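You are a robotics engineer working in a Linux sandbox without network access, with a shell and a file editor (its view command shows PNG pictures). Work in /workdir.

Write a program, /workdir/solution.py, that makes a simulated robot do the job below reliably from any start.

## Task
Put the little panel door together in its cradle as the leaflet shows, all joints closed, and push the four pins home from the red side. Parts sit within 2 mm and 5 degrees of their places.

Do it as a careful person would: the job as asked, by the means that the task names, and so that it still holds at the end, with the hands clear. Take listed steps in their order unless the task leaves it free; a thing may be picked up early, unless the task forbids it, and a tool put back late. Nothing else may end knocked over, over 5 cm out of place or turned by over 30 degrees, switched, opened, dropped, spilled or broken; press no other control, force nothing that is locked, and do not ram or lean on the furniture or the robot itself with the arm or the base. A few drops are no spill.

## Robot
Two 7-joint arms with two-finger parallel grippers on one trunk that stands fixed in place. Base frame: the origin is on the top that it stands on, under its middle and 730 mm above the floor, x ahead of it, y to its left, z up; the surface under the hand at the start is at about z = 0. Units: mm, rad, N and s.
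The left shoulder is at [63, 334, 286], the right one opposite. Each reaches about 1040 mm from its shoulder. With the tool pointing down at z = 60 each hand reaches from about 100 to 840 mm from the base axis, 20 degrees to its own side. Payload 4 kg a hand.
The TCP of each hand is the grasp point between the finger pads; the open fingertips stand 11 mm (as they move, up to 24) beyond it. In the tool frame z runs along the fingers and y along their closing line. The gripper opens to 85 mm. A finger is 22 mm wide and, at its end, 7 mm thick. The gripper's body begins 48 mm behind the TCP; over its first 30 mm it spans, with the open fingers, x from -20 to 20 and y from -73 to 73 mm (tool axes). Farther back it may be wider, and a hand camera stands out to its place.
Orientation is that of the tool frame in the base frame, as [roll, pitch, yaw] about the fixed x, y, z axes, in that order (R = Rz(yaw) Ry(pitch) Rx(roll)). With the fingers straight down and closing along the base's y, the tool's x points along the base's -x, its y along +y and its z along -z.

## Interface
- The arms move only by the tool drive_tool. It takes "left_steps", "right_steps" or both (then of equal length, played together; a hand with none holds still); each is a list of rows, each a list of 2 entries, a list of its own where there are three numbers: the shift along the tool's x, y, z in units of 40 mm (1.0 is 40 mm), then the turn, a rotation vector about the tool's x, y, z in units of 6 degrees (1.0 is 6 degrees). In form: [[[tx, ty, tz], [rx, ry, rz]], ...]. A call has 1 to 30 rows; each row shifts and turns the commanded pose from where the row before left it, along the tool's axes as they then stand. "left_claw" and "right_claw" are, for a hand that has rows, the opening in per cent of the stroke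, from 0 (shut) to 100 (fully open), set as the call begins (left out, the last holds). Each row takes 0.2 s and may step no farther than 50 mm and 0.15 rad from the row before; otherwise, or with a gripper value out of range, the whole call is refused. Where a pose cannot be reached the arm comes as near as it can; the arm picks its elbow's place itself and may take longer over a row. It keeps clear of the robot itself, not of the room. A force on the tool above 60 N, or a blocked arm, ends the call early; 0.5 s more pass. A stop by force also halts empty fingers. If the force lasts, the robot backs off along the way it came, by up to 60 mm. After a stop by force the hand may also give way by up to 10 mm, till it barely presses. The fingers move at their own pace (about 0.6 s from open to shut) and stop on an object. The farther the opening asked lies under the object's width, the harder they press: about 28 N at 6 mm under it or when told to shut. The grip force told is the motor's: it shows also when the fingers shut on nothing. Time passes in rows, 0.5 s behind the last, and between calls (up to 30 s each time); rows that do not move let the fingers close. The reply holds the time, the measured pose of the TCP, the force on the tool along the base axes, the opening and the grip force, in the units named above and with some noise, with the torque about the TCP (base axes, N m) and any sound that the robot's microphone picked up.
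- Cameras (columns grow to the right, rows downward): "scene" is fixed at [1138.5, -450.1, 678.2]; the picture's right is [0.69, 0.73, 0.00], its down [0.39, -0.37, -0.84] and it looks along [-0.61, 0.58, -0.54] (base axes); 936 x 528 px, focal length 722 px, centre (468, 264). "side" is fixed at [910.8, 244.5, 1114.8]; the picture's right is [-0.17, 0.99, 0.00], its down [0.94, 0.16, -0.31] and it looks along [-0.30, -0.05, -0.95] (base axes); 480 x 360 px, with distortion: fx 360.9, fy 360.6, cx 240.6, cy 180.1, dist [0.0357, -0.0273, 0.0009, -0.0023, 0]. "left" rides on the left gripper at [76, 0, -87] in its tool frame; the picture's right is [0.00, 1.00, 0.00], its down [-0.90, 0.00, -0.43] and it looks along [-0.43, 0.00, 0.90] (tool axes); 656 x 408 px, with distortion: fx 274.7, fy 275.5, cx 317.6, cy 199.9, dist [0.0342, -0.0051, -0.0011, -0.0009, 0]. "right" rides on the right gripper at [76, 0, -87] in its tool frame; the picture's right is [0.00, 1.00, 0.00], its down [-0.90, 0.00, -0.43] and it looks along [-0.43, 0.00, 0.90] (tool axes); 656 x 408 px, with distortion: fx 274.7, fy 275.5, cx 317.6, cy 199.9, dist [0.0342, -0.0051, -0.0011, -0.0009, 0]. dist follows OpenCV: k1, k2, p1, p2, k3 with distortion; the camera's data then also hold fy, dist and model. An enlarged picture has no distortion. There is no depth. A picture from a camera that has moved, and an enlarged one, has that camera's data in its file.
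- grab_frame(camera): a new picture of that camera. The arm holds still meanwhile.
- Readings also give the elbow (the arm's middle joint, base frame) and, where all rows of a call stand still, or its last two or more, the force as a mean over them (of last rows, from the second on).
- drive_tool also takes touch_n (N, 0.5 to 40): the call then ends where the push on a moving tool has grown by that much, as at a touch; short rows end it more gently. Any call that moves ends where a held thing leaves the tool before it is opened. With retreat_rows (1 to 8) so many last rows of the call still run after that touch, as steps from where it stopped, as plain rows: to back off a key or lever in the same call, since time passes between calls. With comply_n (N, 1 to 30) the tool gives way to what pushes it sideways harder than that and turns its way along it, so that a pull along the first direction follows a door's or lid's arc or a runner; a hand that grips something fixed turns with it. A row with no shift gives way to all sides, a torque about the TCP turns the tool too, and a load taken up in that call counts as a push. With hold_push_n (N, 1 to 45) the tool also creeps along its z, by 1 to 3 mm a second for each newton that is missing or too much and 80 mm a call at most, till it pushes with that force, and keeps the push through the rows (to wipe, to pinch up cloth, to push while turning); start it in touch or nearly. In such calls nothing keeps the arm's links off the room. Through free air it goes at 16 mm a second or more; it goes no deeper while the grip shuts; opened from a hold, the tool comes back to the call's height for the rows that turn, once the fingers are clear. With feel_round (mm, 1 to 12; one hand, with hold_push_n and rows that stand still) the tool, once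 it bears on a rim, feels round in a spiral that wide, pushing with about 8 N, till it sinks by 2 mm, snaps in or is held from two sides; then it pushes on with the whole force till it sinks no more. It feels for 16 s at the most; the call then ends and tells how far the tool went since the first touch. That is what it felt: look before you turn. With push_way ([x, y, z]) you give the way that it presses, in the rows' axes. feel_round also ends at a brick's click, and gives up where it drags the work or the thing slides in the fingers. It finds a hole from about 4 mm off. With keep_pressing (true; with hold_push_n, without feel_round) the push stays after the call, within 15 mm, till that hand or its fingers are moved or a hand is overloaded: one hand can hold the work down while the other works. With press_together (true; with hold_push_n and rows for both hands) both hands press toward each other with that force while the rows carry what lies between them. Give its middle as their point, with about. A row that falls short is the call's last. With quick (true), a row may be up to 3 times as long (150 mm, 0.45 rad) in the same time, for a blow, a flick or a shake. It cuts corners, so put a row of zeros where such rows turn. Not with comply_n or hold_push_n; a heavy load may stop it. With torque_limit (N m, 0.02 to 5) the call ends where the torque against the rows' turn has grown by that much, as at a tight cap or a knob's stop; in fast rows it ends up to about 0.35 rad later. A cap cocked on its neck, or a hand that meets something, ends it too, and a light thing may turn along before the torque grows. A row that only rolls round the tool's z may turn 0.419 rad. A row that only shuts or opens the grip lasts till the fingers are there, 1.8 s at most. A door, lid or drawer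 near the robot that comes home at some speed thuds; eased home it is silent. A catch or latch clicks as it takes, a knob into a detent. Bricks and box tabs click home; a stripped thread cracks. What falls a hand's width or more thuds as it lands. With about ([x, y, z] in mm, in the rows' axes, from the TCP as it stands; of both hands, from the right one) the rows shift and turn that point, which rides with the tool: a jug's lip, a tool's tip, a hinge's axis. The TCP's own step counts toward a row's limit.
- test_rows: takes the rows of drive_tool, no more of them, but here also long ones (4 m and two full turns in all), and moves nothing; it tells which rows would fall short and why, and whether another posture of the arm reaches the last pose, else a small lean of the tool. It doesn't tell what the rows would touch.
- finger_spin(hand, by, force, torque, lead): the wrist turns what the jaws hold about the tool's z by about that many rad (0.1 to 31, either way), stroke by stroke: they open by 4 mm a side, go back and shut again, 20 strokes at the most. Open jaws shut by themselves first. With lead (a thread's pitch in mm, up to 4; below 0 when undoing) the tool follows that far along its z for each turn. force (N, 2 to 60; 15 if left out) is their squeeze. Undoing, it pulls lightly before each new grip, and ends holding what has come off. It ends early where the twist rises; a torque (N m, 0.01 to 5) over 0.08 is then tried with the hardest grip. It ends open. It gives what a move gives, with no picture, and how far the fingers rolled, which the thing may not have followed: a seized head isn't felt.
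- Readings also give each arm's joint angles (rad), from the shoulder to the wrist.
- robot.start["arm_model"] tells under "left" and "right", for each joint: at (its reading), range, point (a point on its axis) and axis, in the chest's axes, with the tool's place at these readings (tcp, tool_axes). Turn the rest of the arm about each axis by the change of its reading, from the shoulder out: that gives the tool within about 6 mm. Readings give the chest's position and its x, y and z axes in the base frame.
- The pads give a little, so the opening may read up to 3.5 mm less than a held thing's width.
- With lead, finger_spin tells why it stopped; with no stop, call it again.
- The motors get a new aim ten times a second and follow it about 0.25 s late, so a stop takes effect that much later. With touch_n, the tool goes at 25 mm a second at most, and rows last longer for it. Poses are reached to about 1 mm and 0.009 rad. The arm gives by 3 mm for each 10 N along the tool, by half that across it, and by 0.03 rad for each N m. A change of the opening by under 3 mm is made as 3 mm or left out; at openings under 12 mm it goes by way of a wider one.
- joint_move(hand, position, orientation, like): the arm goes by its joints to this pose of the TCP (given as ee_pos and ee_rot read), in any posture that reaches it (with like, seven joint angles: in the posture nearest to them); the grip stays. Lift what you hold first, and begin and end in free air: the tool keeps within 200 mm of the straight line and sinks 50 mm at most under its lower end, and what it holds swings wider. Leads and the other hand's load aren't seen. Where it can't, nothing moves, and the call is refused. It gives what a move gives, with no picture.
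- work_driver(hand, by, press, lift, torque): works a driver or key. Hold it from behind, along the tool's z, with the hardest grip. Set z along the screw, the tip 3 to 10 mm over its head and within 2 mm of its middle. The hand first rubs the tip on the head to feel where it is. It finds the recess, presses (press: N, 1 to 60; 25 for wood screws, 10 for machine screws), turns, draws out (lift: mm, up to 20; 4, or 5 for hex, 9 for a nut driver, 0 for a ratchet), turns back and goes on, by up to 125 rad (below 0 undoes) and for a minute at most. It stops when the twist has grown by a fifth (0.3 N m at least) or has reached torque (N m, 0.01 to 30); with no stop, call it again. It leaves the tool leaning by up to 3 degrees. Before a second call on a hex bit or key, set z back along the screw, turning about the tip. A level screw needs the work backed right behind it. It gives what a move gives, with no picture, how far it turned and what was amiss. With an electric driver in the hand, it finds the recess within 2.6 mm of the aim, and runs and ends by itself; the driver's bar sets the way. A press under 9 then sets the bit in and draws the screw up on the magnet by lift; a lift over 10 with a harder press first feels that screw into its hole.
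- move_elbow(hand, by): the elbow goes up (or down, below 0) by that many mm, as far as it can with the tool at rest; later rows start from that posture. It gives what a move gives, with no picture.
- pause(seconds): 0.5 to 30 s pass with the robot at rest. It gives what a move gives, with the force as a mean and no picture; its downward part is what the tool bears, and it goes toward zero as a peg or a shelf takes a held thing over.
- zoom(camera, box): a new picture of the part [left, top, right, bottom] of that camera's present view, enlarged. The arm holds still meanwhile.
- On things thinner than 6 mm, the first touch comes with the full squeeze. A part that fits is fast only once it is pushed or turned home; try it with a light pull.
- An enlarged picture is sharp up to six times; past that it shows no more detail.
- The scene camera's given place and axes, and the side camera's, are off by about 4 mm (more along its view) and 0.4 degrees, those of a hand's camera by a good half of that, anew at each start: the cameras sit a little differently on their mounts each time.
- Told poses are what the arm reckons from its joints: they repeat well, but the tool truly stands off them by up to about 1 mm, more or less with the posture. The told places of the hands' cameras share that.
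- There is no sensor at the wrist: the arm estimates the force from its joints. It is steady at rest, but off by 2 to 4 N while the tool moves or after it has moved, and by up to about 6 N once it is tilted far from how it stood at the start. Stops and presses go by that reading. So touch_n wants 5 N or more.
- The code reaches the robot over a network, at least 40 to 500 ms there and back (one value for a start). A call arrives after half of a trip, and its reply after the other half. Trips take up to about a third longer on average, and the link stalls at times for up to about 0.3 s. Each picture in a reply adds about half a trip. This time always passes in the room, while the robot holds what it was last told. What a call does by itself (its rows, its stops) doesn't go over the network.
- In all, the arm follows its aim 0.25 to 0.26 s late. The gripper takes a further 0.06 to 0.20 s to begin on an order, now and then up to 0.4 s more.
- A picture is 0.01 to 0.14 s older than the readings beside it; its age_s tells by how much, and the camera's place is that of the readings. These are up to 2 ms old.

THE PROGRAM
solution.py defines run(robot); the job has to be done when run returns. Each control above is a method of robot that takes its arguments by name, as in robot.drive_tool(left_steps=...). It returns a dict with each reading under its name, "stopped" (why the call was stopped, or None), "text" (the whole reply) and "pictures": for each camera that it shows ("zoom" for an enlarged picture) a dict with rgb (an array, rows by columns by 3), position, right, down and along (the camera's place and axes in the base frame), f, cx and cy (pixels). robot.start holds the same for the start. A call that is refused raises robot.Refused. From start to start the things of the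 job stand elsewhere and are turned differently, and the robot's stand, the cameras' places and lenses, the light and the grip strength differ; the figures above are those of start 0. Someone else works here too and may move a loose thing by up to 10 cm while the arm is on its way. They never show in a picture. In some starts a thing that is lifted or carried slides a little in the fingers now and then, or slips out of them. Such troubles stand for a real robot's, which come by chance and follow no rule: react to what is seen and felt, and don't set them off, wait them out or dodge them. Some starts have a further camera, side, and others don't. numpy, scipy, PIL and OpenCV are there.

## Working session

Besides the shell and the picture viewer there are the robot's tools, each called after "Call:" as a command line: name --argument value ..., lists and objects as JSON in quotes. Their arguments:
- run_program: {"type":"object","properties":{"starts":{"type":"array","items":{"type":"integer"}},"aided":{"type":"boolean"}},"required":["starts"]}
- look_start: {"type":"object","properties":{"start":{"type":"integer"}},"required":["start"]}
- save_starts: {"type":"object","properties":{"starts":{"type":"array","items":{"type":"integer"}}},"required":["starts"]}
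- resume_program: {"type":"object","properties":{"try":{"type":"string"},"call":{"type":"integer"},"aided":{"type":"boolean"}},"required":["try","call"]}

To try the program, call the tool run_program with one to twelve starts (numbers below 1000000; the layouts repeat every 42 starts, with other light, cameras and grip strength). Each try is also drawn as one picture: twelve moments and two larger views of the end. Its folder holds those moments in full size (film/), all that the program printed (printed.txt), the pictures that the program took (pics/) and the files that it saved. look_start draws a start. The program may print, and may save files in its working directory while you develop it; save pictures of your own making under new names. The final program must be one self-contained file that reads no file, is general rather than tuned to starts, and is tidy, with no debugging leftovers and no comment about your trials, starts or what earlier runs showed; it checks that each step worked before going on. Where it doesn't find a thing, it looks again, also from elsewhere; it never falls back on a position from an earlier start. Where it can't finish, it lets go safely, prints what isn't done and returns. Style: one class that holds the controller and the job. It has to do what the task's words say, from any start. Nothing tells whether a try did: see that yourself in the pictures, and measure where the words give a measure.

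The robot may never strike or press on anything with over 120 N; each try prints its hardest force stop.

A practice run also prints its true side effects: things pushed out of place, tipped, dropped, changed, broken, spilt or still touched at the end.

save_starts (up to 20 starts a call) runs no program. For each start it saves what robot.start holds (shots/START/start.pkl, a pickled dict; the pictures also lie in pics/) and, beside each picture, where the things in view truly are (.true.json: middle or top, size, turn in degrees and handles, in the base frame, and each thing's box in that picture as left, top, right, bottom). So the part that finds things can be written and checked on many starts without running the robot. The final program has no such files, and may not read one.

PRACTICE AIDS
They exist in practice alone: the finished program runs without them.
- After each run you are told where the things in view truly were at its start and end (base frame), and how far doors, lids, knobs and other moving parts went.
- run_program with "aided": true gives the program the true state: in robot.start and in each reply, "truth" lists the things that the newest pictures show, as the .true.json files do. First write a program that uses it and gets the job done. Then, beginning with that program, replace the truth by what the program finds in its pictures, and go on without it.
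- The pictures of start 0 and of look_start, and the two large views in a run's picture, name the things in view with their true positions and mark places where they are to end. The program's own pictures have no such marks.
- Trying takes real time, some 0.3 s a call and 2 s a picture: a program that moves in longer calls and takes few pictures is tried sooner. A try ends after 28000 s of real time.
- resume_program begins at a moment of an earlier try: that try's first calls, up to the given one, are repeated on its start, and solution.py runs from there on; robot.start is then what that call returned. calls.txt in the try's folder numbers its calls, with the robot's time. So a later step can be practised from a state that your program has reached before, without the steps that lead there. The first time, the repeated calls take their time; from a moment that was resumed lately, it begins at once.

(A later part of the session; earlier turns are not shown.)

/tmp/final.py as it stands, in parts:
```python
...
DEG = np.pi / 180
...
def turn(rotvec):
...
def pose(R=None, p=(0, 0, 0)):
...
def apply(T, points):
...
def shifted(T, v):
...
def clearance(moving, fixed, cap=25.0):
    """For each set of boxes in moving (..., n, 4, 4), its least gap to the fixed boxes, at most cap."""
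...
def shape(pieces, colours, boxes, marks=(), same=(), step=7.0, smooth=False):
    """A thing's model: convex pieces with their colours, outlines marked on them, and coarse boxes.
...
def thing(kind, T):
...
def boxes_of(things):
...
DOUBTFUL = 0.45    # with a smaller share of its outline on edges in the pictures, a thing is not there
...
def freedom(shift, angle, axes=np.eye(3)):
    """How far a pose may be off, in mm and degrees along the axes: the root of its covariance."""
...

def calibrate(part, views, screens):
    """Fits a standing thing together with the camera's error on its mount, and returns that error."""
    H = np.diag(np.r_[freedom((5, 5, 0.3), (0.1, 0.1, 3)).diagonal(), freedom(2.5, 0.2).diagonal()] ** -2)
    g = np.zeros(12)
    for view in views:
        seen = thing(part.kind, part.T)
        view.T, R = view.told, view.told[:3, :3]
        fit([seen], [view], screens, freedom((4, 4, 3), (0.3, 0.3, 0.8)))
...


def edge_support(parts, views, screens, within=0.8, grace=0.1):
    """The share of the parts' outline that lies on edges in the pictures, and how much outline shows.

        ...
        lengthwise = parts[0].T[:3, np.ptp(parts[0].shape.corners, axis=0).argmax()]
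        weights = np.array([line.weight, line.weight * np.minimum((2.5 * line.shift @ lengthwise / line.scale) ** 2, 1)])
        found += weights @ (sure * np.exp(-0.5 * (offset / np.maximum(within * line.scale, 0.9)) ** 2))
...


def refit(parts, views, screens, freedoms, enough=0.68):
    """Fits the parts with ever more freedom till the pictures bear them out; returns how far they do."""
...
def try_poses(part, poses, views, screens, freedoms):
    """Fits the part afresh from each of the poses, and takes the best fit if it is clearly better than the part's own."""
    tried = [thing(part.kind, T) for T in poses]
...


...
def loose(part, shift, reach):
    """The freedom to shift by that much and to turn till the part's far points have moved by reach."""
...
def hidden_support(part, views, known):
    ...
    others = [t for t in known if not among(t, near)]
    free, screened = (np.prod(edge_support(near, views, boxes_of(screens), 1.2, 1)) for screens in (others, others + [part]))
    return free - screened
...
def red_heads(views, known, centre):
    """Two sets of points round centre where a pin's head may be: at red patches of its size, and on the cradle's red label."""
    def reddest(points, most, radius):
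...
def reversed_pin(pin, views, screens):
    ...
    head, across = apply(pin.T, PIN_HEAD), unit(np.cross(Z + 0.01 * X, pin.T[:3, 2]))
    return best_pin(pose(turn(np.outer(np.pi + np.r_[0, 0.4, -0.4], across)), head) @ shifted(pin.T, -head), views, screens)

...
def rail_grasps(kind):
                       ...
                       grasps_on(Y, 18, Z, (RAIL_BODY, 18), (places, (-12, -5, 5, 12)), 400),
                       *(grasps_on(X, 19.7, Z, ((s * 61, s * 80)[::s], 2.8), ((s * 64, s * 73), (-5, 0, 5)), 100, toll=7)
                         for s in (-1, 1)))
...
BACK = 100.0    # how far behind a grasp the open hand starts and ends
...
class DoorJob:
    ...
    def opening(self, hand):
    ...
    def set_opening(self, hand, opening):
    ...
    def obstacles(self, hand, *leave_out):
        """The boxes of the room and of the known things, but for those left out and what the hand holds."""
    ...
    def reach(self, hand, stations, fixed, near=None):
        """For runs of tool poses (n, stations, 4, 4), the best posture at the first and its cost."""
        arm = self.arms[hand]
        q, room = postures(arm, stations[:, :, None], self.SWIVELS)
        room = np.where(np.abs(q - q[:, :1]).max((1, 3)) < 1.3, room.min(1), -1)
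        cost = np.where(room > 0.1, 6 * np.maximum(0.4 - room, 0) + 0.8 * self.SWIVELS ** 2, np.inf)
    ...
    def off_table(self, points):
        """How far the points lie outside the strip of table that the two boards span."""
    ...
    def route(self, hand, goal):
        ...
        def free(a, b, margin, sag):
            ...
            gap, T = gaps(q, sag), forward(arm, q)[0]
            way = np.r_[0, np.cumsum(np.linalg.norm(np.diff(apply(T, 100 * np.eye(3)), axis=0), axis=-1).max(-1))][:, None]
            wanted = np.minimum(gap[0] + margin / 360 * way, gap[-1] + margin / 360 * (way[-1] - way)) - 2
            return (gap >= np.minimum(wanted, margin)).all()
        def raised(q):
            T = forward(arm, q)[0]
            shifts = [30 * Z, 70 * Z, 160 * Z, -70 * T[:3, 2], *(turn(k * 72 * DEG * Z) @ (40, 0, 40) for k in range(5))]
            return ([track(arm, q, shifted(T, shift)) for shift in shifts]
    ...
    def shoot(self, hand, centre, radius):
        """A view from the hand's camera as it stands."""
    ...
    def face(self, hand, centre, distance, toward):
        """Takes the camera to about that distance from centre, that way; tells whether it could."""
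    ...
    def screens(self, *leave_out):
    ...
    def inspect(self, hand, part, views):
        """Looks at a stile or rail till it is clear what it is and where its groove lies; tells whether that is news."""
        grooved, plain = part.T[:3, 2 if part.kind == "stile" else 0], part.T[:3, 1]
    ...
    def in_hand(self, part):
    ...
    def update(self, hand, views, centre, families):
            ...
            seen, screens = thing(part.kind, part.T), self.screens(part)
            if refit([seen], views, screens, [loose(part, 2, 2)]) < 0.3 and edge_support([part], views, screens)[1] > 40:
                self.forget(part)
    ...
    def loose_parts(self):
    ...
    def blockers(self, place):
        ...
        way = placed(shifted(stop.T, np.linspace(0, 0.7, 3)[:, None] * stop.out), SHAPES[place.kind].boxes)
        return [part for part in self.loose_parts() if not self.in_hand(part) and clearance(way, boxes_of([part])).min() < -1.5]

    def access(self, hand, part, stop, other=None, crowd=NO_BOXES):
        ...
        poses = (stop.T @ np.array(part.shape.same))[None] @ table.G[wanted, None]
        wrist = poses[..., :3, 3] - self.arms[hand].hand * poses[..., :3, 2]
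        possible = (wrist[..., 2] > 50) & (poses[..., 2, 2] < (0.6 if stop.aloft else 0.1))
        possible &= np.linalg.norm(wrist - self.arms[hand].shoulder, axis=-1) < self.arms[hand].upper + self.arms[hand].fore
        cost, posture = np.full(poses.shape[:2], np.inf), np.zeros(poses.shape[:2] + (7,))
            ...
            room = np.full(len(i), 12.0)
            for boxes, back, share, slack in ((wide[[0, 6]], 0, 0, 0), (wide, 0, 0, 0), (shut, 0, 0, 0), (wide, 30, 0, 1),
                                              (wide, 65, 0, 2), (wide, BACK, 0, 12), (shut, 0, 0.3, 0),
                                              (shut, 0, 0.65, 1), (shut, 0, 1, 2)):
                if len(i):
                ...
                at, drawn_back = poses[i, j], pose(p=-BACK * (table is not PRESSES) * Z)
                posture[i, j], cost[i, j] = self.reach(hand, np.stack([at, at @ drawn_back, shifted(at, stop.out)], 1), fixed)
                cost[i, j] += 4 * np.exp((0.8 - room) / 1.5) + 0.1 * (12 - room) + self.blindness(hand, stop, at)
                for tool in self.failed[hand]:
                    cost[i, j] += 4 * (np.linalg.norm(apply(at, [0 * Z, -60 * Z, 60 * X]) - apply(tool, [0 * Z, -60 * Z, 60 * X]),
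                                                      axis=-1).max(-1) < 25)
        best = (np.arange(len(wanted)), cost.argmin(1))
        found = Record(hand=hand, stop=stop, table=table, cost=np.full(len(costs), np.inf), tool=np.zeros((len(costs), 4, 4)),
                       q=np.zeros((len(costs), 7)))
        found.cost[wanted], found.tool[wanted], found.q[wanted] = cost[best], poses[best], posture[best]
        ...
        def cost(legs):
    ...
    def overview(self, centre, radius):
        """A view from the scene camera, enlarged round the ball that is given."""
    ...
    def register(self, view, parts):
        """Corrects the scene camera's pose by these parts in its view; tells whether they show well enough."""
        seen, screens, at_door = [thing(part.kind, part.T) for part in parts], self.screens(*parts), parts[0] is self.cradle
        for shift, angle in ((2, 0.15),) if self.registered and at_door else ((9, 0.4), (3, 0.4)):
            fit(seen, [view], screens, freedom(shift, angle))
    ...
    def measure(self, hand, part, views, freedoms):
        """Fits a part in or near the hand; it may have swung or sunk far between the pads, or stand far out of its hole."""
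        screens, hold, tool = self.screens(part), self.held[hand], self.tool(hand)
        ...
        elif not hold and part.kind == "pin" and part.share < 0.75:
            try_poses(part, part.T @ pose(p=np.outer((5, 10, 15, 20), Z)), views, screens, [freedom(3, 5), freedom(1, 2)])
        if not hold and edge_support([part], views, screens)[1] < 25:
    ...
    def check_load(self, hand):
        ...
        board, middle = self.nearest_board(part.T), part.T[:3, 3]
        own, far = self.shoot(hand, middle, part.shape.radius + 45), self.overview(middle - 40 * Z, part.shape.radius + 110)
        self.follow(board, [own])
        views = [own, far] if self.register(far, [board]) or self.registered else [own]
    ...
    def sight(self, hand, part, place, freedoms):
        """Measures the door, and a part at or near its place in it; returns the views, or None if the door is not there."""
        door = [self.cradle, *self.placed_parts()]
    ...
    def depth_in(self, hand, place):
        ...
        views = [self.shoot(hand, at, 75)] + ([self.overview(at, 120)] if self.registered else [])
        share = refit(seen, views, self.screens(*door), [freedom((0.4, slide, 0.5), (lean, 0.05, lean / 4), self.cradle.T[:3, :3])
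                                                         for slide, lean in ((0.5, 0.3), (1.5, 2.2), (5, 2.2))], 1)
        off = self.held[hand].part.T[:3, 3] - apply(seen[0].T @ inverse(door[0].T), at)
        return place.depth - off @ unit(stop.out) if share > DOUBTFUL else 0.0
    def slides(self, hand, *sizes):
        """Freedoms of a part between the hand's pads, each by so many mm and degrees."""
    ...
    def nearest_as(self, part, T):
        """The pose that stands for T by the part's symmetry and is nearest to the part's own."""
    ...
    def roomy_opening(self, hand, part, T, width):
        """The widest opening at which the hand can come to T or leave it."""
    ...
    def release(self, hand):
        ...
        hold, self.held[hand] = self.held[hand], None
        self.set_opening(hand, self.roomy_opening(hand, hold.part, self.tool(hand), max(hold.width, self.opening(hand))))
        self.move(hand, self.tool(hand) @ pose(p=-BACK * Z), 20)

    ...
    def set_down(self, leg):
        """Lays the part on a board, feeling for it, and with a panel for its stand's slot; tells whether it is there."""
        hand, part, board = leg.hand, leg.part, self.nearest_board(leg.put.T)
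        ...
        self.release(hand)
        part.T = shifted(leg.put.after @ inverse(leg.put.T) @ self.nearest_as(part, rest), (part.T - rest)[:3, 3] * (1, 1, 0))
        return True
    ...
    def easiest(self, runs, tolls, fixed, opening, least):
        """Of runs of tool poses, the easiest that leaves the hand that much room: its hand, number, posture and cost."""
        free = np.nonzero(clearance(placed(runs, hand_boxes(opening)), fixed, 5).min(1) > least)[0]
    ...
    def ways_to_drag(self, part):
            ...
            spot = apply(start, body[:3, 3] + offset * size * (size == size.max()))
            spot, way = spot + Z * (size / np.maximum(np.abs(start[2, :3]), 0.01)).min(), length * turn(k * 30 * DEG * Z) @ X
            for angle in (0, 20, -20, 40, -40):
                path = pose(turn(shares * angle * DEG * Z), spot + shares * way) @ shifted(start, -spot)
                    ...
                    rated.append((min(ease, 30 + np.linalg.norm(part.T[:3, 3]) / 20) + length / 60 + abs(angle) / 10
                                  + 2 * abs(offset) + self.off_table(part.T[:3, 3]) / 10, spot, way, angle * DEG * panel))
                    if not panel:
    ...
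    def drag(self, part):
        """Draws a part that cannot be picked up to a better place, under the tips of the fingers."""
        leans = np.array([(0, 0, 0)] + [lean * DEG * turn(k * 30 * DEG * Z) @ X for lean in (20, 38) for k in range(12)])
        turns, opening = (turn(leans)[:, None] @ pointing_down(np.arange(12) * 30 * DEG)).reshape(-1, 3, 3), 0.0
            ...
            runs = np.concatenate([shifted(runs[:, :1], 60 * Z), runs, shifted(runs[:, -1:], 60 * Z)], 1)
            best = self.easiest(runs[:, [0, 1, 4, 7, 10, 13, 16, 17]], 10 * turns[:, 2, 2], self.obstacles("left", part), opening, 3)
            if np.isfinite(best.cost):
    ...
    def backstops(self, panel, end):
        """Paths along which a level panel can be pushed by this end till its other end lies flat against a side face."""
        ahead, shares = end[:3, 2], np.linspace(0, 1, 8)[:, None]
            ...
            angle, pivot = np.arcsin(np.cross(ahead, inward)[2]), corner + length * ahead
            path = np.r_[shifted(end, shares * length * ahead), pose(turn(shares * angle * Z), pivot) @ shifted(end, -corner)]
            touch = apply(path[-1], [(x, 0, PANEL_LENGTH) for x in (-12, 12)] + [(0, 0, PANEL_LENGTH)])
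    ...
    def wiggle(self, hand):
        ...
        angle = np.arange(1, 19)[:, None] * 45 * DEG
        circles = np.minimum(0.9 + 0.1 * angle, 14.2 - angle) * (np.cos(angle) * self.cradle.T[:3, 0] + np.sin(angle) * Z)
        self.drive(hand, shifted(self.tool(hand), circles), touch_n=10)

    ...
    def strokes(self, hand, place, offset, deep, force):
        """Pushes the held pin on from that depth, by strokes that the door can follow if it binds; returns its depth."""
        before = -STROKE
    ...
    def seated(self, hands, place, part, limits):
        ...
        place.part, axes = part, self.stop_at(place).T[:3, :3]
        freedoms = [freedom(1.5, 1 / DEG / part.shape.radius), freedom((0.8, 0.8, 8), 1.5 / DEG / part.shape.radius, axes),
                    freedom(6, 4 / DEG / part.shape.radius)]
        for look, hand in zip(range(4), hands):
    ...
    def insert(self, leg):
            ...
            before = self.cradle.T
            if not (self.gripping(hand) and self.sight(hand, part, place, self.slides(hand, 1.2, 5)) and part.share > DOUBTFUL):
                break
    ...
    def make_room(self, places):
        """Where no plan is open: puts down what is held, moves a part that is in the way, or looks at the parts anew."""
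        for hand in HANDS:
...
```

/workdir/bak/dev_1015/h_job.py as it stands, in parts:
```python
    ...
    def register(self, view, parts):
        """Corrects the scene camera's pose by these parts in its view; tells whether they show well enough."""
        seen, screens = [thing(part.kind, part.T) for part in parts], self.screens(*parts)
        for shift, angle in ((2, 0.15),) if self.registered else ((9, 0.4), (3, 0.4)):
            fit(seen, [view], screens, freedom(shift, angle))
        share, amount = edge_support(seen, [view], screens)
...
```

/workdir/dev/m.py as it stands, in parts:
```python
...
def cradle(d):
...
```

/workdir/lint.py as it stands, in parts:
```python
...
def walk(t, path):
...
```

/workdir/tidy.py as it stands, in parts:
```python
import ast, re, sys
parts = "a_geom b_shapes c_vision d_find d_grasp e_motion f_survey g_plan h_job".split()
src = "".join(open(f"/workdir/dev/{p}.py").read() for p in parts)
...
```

```bash
cd /workdir; cp /tmp/final.py /tmp/final0.py; python3 - <<'E'
P=["/workdir/dev/%s.py"%p for p in "a_geom b_shapes c_vision d_find d_grasp e_motion f_survey g_plan h_job".split()]
def sub(a,b):
    fs=[f for f in P if a in open(f).read()]
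    assert len(fs)==1,(a,fs)
    s=open(fs[0]).read(); assert s.count(a)==1,a
    open(fs[0],'w').write(s.replace(a,b))
def brk(a,b,n): sub(a+" "+b, a+"\n"+" "*n+b)
brk("weights = np.array([line.weight,","line.weight * np.minimum(",28)
sub("and takes the best fit if it is clearly better than the part's own.","and takes the best fit if it clearly beats the part's own.")
brk("boxes_of(screens), 1.2, 1))","for screens in (others",22)
sub("Two sets of points round centre where a pin's head may be: at red patches of its size, and on the cradle's red label.","Two sets of points round centre where a pin's head may be: at red patches of its size, and on the red label.")
brk("head) @ shifted(pin.T, -head),","views, screens)",20)
brk("((s * 61, s * 80)[::s], 2.8),","((s * 64, s * 73)",35)
sub("""            way = np.r_[0, np.cumsum(np.linalg.norm(np.diff(apply(T, 100 * np.eye(3)), axis=0), axis=-1).max(-1))][:, None]
""","""            strides = np.linalg.norm(np.diff(apply(T, 100 * np.eye(3)), axis=0), axis=-1).max(-1)
            way = np.r_[0, np.cumsum(strides)][:, None]
""")
brk("160 * Z, -70 * T[:3, 2],","*(turn(k * 72",22)
sub("till it is clear what it is and where its groove lies; tells whether that is news.","till its kind and its groove's side are clear; tells whether that is news.")
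sub("""if refit([seen], views, screens, [loose(part, 2, 2)]) < 0.3 and edge_support([part], views, screens)[1] > 40:""",
"""if (refit([seen], views, screens, [loose(part, 2, 2)]) < 0.3
                    and edge_support([part], views, screens)[1] > 40):""")
brk("return [part for part in self.loose_parts()","if not self.in_hand(part) and clearance(way",16)
sub("""        wrist = poses[..., :3, 3] - self.arms[hand].hand * poses[..., :3, 2]
""","""        arm = self.arms[hand]
        wrist = poses[..., :3, 3] - arm.hand * poses[..., :3, 2]
""")
sub("wrist - self.arms[hand].shoulder, axis=-1) < self.arms[hand].upper + self.arms[hand].fore","wrist - arm.shoulder, axis=-1) < arm.upper + arm.fore")
sub("""(shut, 0, 0, 0), (wide, 30, 0, 1),
                                              (wide, 65, 0, 2), (wide, BACK, 0, 12), (shut, 0, 0.3, 0),
                                              (shut, 0, 0.65, 1),""","""(shut, 0, 0, 0),
                                              (wide, 30, 0, 1), (wide, 65, 0, 2), (wide, BACK, 0, 12),
                                              (shut, 0, 0.3, 0), (shut, 0, 0.65, 1),""")
sub("""                posture[i, j], cost[i, j] = self.reach(hand, np.stack([at, at @ drawn_back, shifted(at, stop.out)], 1), fixed)
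""","""                stations = np.stack([at, at @ drawn_back, shifted(at, stop.out)], 1)
                posture[i, j], cost[i, j] = self.reach(hand, stations, fixed)
""")
sub("""                    cost[i, j] += 4 * (np.linalg.norm(apply(at, [0 * Z, -60 * Z, 60 * X]) - apply(tool, [0 * Z, -60 * Z, 60 * X]),
                                                      axis=-1).max(-1) < 25)
""","""                    marks = [0 * Z, -60 * Z, 60 * X]
                    cost[i, j] += 4 * (np.linalg.norm(apply(at, marks) - apply(tool, marks), axis=-1).max(-1) < 25)
""")
sub("""cost=np.full(len(costs), np.inf), tool=np.zeros((len(costs), 4, 4)),
                       q=np""","""cost=np.full(len(costs), np.inf),
                       tool=np.zeros((len(costs), 4, 4)), q=np""")
sub("""        seen, screens, at_door = [thing(part.kind, part.T) for part in parts], self.screens(*parts), parts[0] is self.cradle
""","""        seen, screens = [thing(part.kind, part.T) for part in parts], self.screens(*parts)
        at_door = parts[0] is self.cradle
""")
sub("it may have swung or sunk far between the pads, or stand far out of its hole.","it may have swung or sunk between the pads, or stand out of its hole.")
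brk("np.outer((5, 10, 15, 20), Z)), views, screens,","[freedom(3, 5)",22)
sub("""        own, far = self.shoot(hand, middle, part.shape.radius + 45), self.overview(middle - 40 * Z, part.shape.radius + 110)
""","""        own = self.shoot(hand, middle, part.shape.radius + 45)
        far = self.overview(middle - 40 * Z, part.shape.radius + 110)
""")
sub("Measures the door, and a part at or near its place in it; returns the views, or None if the door is not there.","Measures the door and a part at or near its place; returns the views, or None if the door is not there.")
sub("""        share = refit(seen, views, self.screens(*door), [freedom((0.4, slide, 0.5), (lean, 0.05, lean / 4), self.cradle.T[:3, :3])
                                                         for slide, lean in ((0.5, 0.3), (1.5, 2.2), (5, 2.2))], 1)
""","""        freedoms = [freedom((0.4, slide, 0.5), (lean, 0.05, lean / 4), self.cradle.T[:3, :3])
                    for slide, lean in ((0.5, 0.3), (1.5, 2.2), (5, 2.2))]
        share = refit(seen, views, self.screens(*door), freedoms, 1)
""")
sub("""        self.set_opening(hand, self.roomy_opening(hand, hold.part, self.tool(hand), max(hold.width, self.opening(hand))))
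""","""        width = max(hold.width, self.opening(hand))
        self.set_opening(hand, self.roomy_opening(hand, hold.part, self.tool(hand), width))
""")
sub("Lays the part on a board, feeling for it, and with a panel for its stand's slot; tells whether it is there.","Lays the part on a board, or a panel in its stand, feeling for the seat; tells whether it is there.")
brk("@ self.nearest_as(part, rest),","(part.T - rest)",25)
sub("Of runs of tool poses, the easiest that leaves the hand that much room: its hand, number, posture and cost.","The easiest run of tool poses that leaves the hand that much room: its hand, number, posture and cost.")
sub("""            spot, way = spot + Z * (size / np.maximum(np.abs(start[2, :3]), 0.01)).min(), length * turn(k * 30 * DEG * Z) @ X
""","""            spot = spot + Z * (size / np.maximum(np.abs(start[2, :3]), 0.01)).min()
            way = length * turn(k * 30 * DEG * Z) @ X
""")
brk("self.off_table(part.T[:3, 3]) / 10,","spot, way, angle",34)
brk("leans = np.array([(0, 0, 0)] + [lean * DEG * turn(k * 30 * DEG * Z) @ X","for lean in (20, 38)",40)
brk("10 * turns[:, 2, 2],",'self.obstacles("left", part)',32)
sub("Paths along which a level panel can be pushed by this end till its other end lies flat against a side face.","Paths along which a level panel can be pushed by this end till the other lies flat against a side face.")
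brk("np.r_[shifted(end, shares * length * ahead),","pose(turn(shares * angle * Z), pivot)",25)
sub("""        circles = np.minimum(0.9 + 0.1 * angle, 14.2 - angle) * (np.cos(angle) * self.cradle.T[:3, 0] + np.sin(angle) * Z)
""","""        radius = np.minimum(0.9 + 0.1 * angle, 14.2 - angle)
        circles = radius * (np.cos(angle) * self.cradle.T[:3, 0] + np.sin(angle) * Z)
""")
sub("Pushes the held pin on from that depth, by strokes that the door can follow if it binds; returns its depth.","Pushes the held pin on from that depth, in strokes that the door can lean with; returns its depth.")
sub("""freedoms = [freedom(1.5, 1 / DEG / part.shape.radius), freedom((0.8, 0.8, 8), 1.5 / DEG / part.shape.radius, axes),""",
"""freedoms = [freedom(1.5, 1 / DEG / part.shape.radius),
                    freedom((0.8, 0.8, 8), 1.5 / DEG / part.shape.radius, axes),""")
brk("self.sight(hand, part, place, self.slides(hand, 1.2, 5))","and part.share > DOUBTFUL)",20)
sub("Where no plan is open: puts down what is held, moves a part that is in the way, or looks at the parts anew.","Where no plan is open: puts down what is held, moves a part out of the way, or looks at the parts anew.")
E
echo 'DoorJob.force = lambda self, hand: np.array(self.reading[hand + "_ft_force"])' >> dev/y_debug.py
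python3 tidy.py /tmp/final.py; awk 'length>120{print NR": "$0}' /tmp/final.py; python3 lint.py /tmp/final.py | grep -v "^unused \."
python3 - <<'E'
import ast,difflib
def norm(p):
    t=ast.parse(open(p).read())
    for n in ast.walk(t):
        if isinstance(n,(ast.FunctionDef,ast.ClassDef,ast.Module)) and ast.get_docstring(n) and len(n.body)>1: n.body=n.body[1:]
    return ast.unparse(t).split("\n")
for l in difflib.unified_diff(norm('/tmp/final0.py'),norm('/tmp/final.py'),n=0,lineterm=''):
    if not l.startswith('@@'): print(l[:200])
E
ls runs | sed 's/.*start//' | sort -n | uniq | tr '\n' ' '
```

```text
2593 lines
never read: set()
self attrs not set: {'SWIVELS'}
long lines: []
--- 
+++ 
-            way = np.r_[0, np.cumsum(np.linalg.norm(np.diff(apply(T, 100 * np.eye(3)), axis=0), axis=-1).max(-1))][:, None]
+            strides = np.linalg.norm(np.diff(apply(T, 100 * np.eye(3)), axis=0), axis=-1).max(-1)
+            way = np.r_[0, np.cumsum(strides)][:, None]
-        wrist = poses[..., :3, 3] - self.arms[hand].hand * poses[..., :3, 2]
+        arm = self.arms[hand]
+        wrist = poses[..., :3, 3] - arm.hand * poses[..., :3, 2]
-        possible &= np.linalg.norm(wrist - self.arms[hand].shoulder, axis=-1) < self.arms[hand].upper + self.arms[hand].fore
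+        possible &= np.linalg.norm(wrist - arm.shoulder, axis=-1) < arm.upper + arm.fore
-                posture[i, j], cost[i, j] = self.reach(hand, np.stack([at, at @ drawn_back, shifted(at, stop.out)], 1), fixed)
+                stations = np.stack([at, at @ drawn_back, shifted(at, stop.out)], 1)
+                posture[i, j], cost[i, j] = self.reach(hand, stations, fixed)
-                    cost[i, j] += 4 * (np.linalg.norm(apply(at, [0 * Z, -60 * Z, 60 * X]) - apply(tool, [0 * Z, -60 * Z, 60 * X]), axis=-1).max(-1) < 25)
+                    marks = [0 * Z, -60 * Z, 60 * X]
+                    cost[i, j] += 4 * (np.linalg.norm(apply(at, marks) - apply(tool, marks), axis=-1).max(-1) < 25)
-        seen, screens, at_door = ([thing(part.kind, part.T) for part in parts], self.screens(*parts), parts[0] is self.cradle)
+        seen, screens = ([thing(part.kind, part.T) for part in parts], self.screens(*parts))
+        at_door = parts[0] is self.cradle
-        own, far = (self.shoot(hand, middle, part.shape.radius + 45), self.overview(middle - 40 * Z, part.shape.radius + 110))
+        own = self.shoot(hand, middle, part.shape.radius + 45)
+        far = self.overview(middle - 40 * Z, part.shape.radius + 110)
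-        share = refit(seen, views, self.screens(*door), [freedom((0.4, slide, 0.5), (lean, 0.05, lean / 4), self.cradle.T[:3, :3]) for slide, lean in ((0.5, 0.3), (1.5, 2.2), (5, 2.2))], 1)
+        freedoms = [freedom((0.4, slide, 0.5), (lean, 0.05, lean / 4), self.cradle.T[:3, :3]) for slide, lean in ((0.5, 0.3), (1.5, 2.2), (5, 2.2))]
+        share = refit(seen, views, self.screens(*door), freedoms, 1)
-        self.set_opening(hand, self.roomy_opening(hand, hold.part, self.tool(hand), max(hold.width, self.opening(hand))))
+        width = max(hold.width, self.opening(hand))
+        self.set_opening(hand, self.roomy_opening(hand, hold.part, self.tool(hand), width))
-            spot, way = (spot + Z * (size / np.maximum(np.abs(start[2, :3]), 0.01)).min(), length * turn(k * 30 * DEG * Z) @ X)
+            spot = spot + Z * (size / np.maximum(np.abs(start[2, :3]), 0.01)).min()
+            way = length * turn(k * 30 * DEG * Z) @ X
-        circles = np.minimum(0.9 + 0.1 * angle, 14.2 - angle) * (np.cos(angle) * self.cradle.T[:3, 0] + np.sin(angle) * Z)
+        radius = np.minimum(0.9 + 0.1 * angle, 14.2 - angle)
+        circles = radius * (np.cos(angle) * self.cradle.T[:3, 0] + np.sin(angle) * Z)
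0 1 2 3 4 5 6 7 8 9 10 11 12 13 14 15 16 17 18 19 20 21 22 23 24 25 26 27 28 29 30 31 32 33 34 35 36 37 38 39 42 43 44 45 46 47 48 49 50 51 52 53 54 55 56 57 58 59 60 61 62 63 64 65 66 67 68 69 85 87 89 91 96 97 98 
```

```bash
cd /workdir; mkdir -p bak/dev_1900; cp dev/*.py bak/dev_1900/; cp /tmp/final.py solution.py; cp solution.py bak/final_1900.py; python3 -c "
import solution, numpy as np
rng=np.random.default_rng(1900); s=rng.integers(100,999999,8); print(s.tolist(), (s%42).tolist())"; df -h /workdir | tail -1; du -sh runs; free -m | head -2
```

```text
[772561, 214231, 146627, 652748, 416877, 629388, 647251, 537243] [13, 31, 5, 26, 27, 18, 31, 21]
/dev/vda        252G   43G   39G  53% /
41G	runs
               total        used        free      shared  buff/cache   available
Mem:            3984         410        3310          13         537        3573
```

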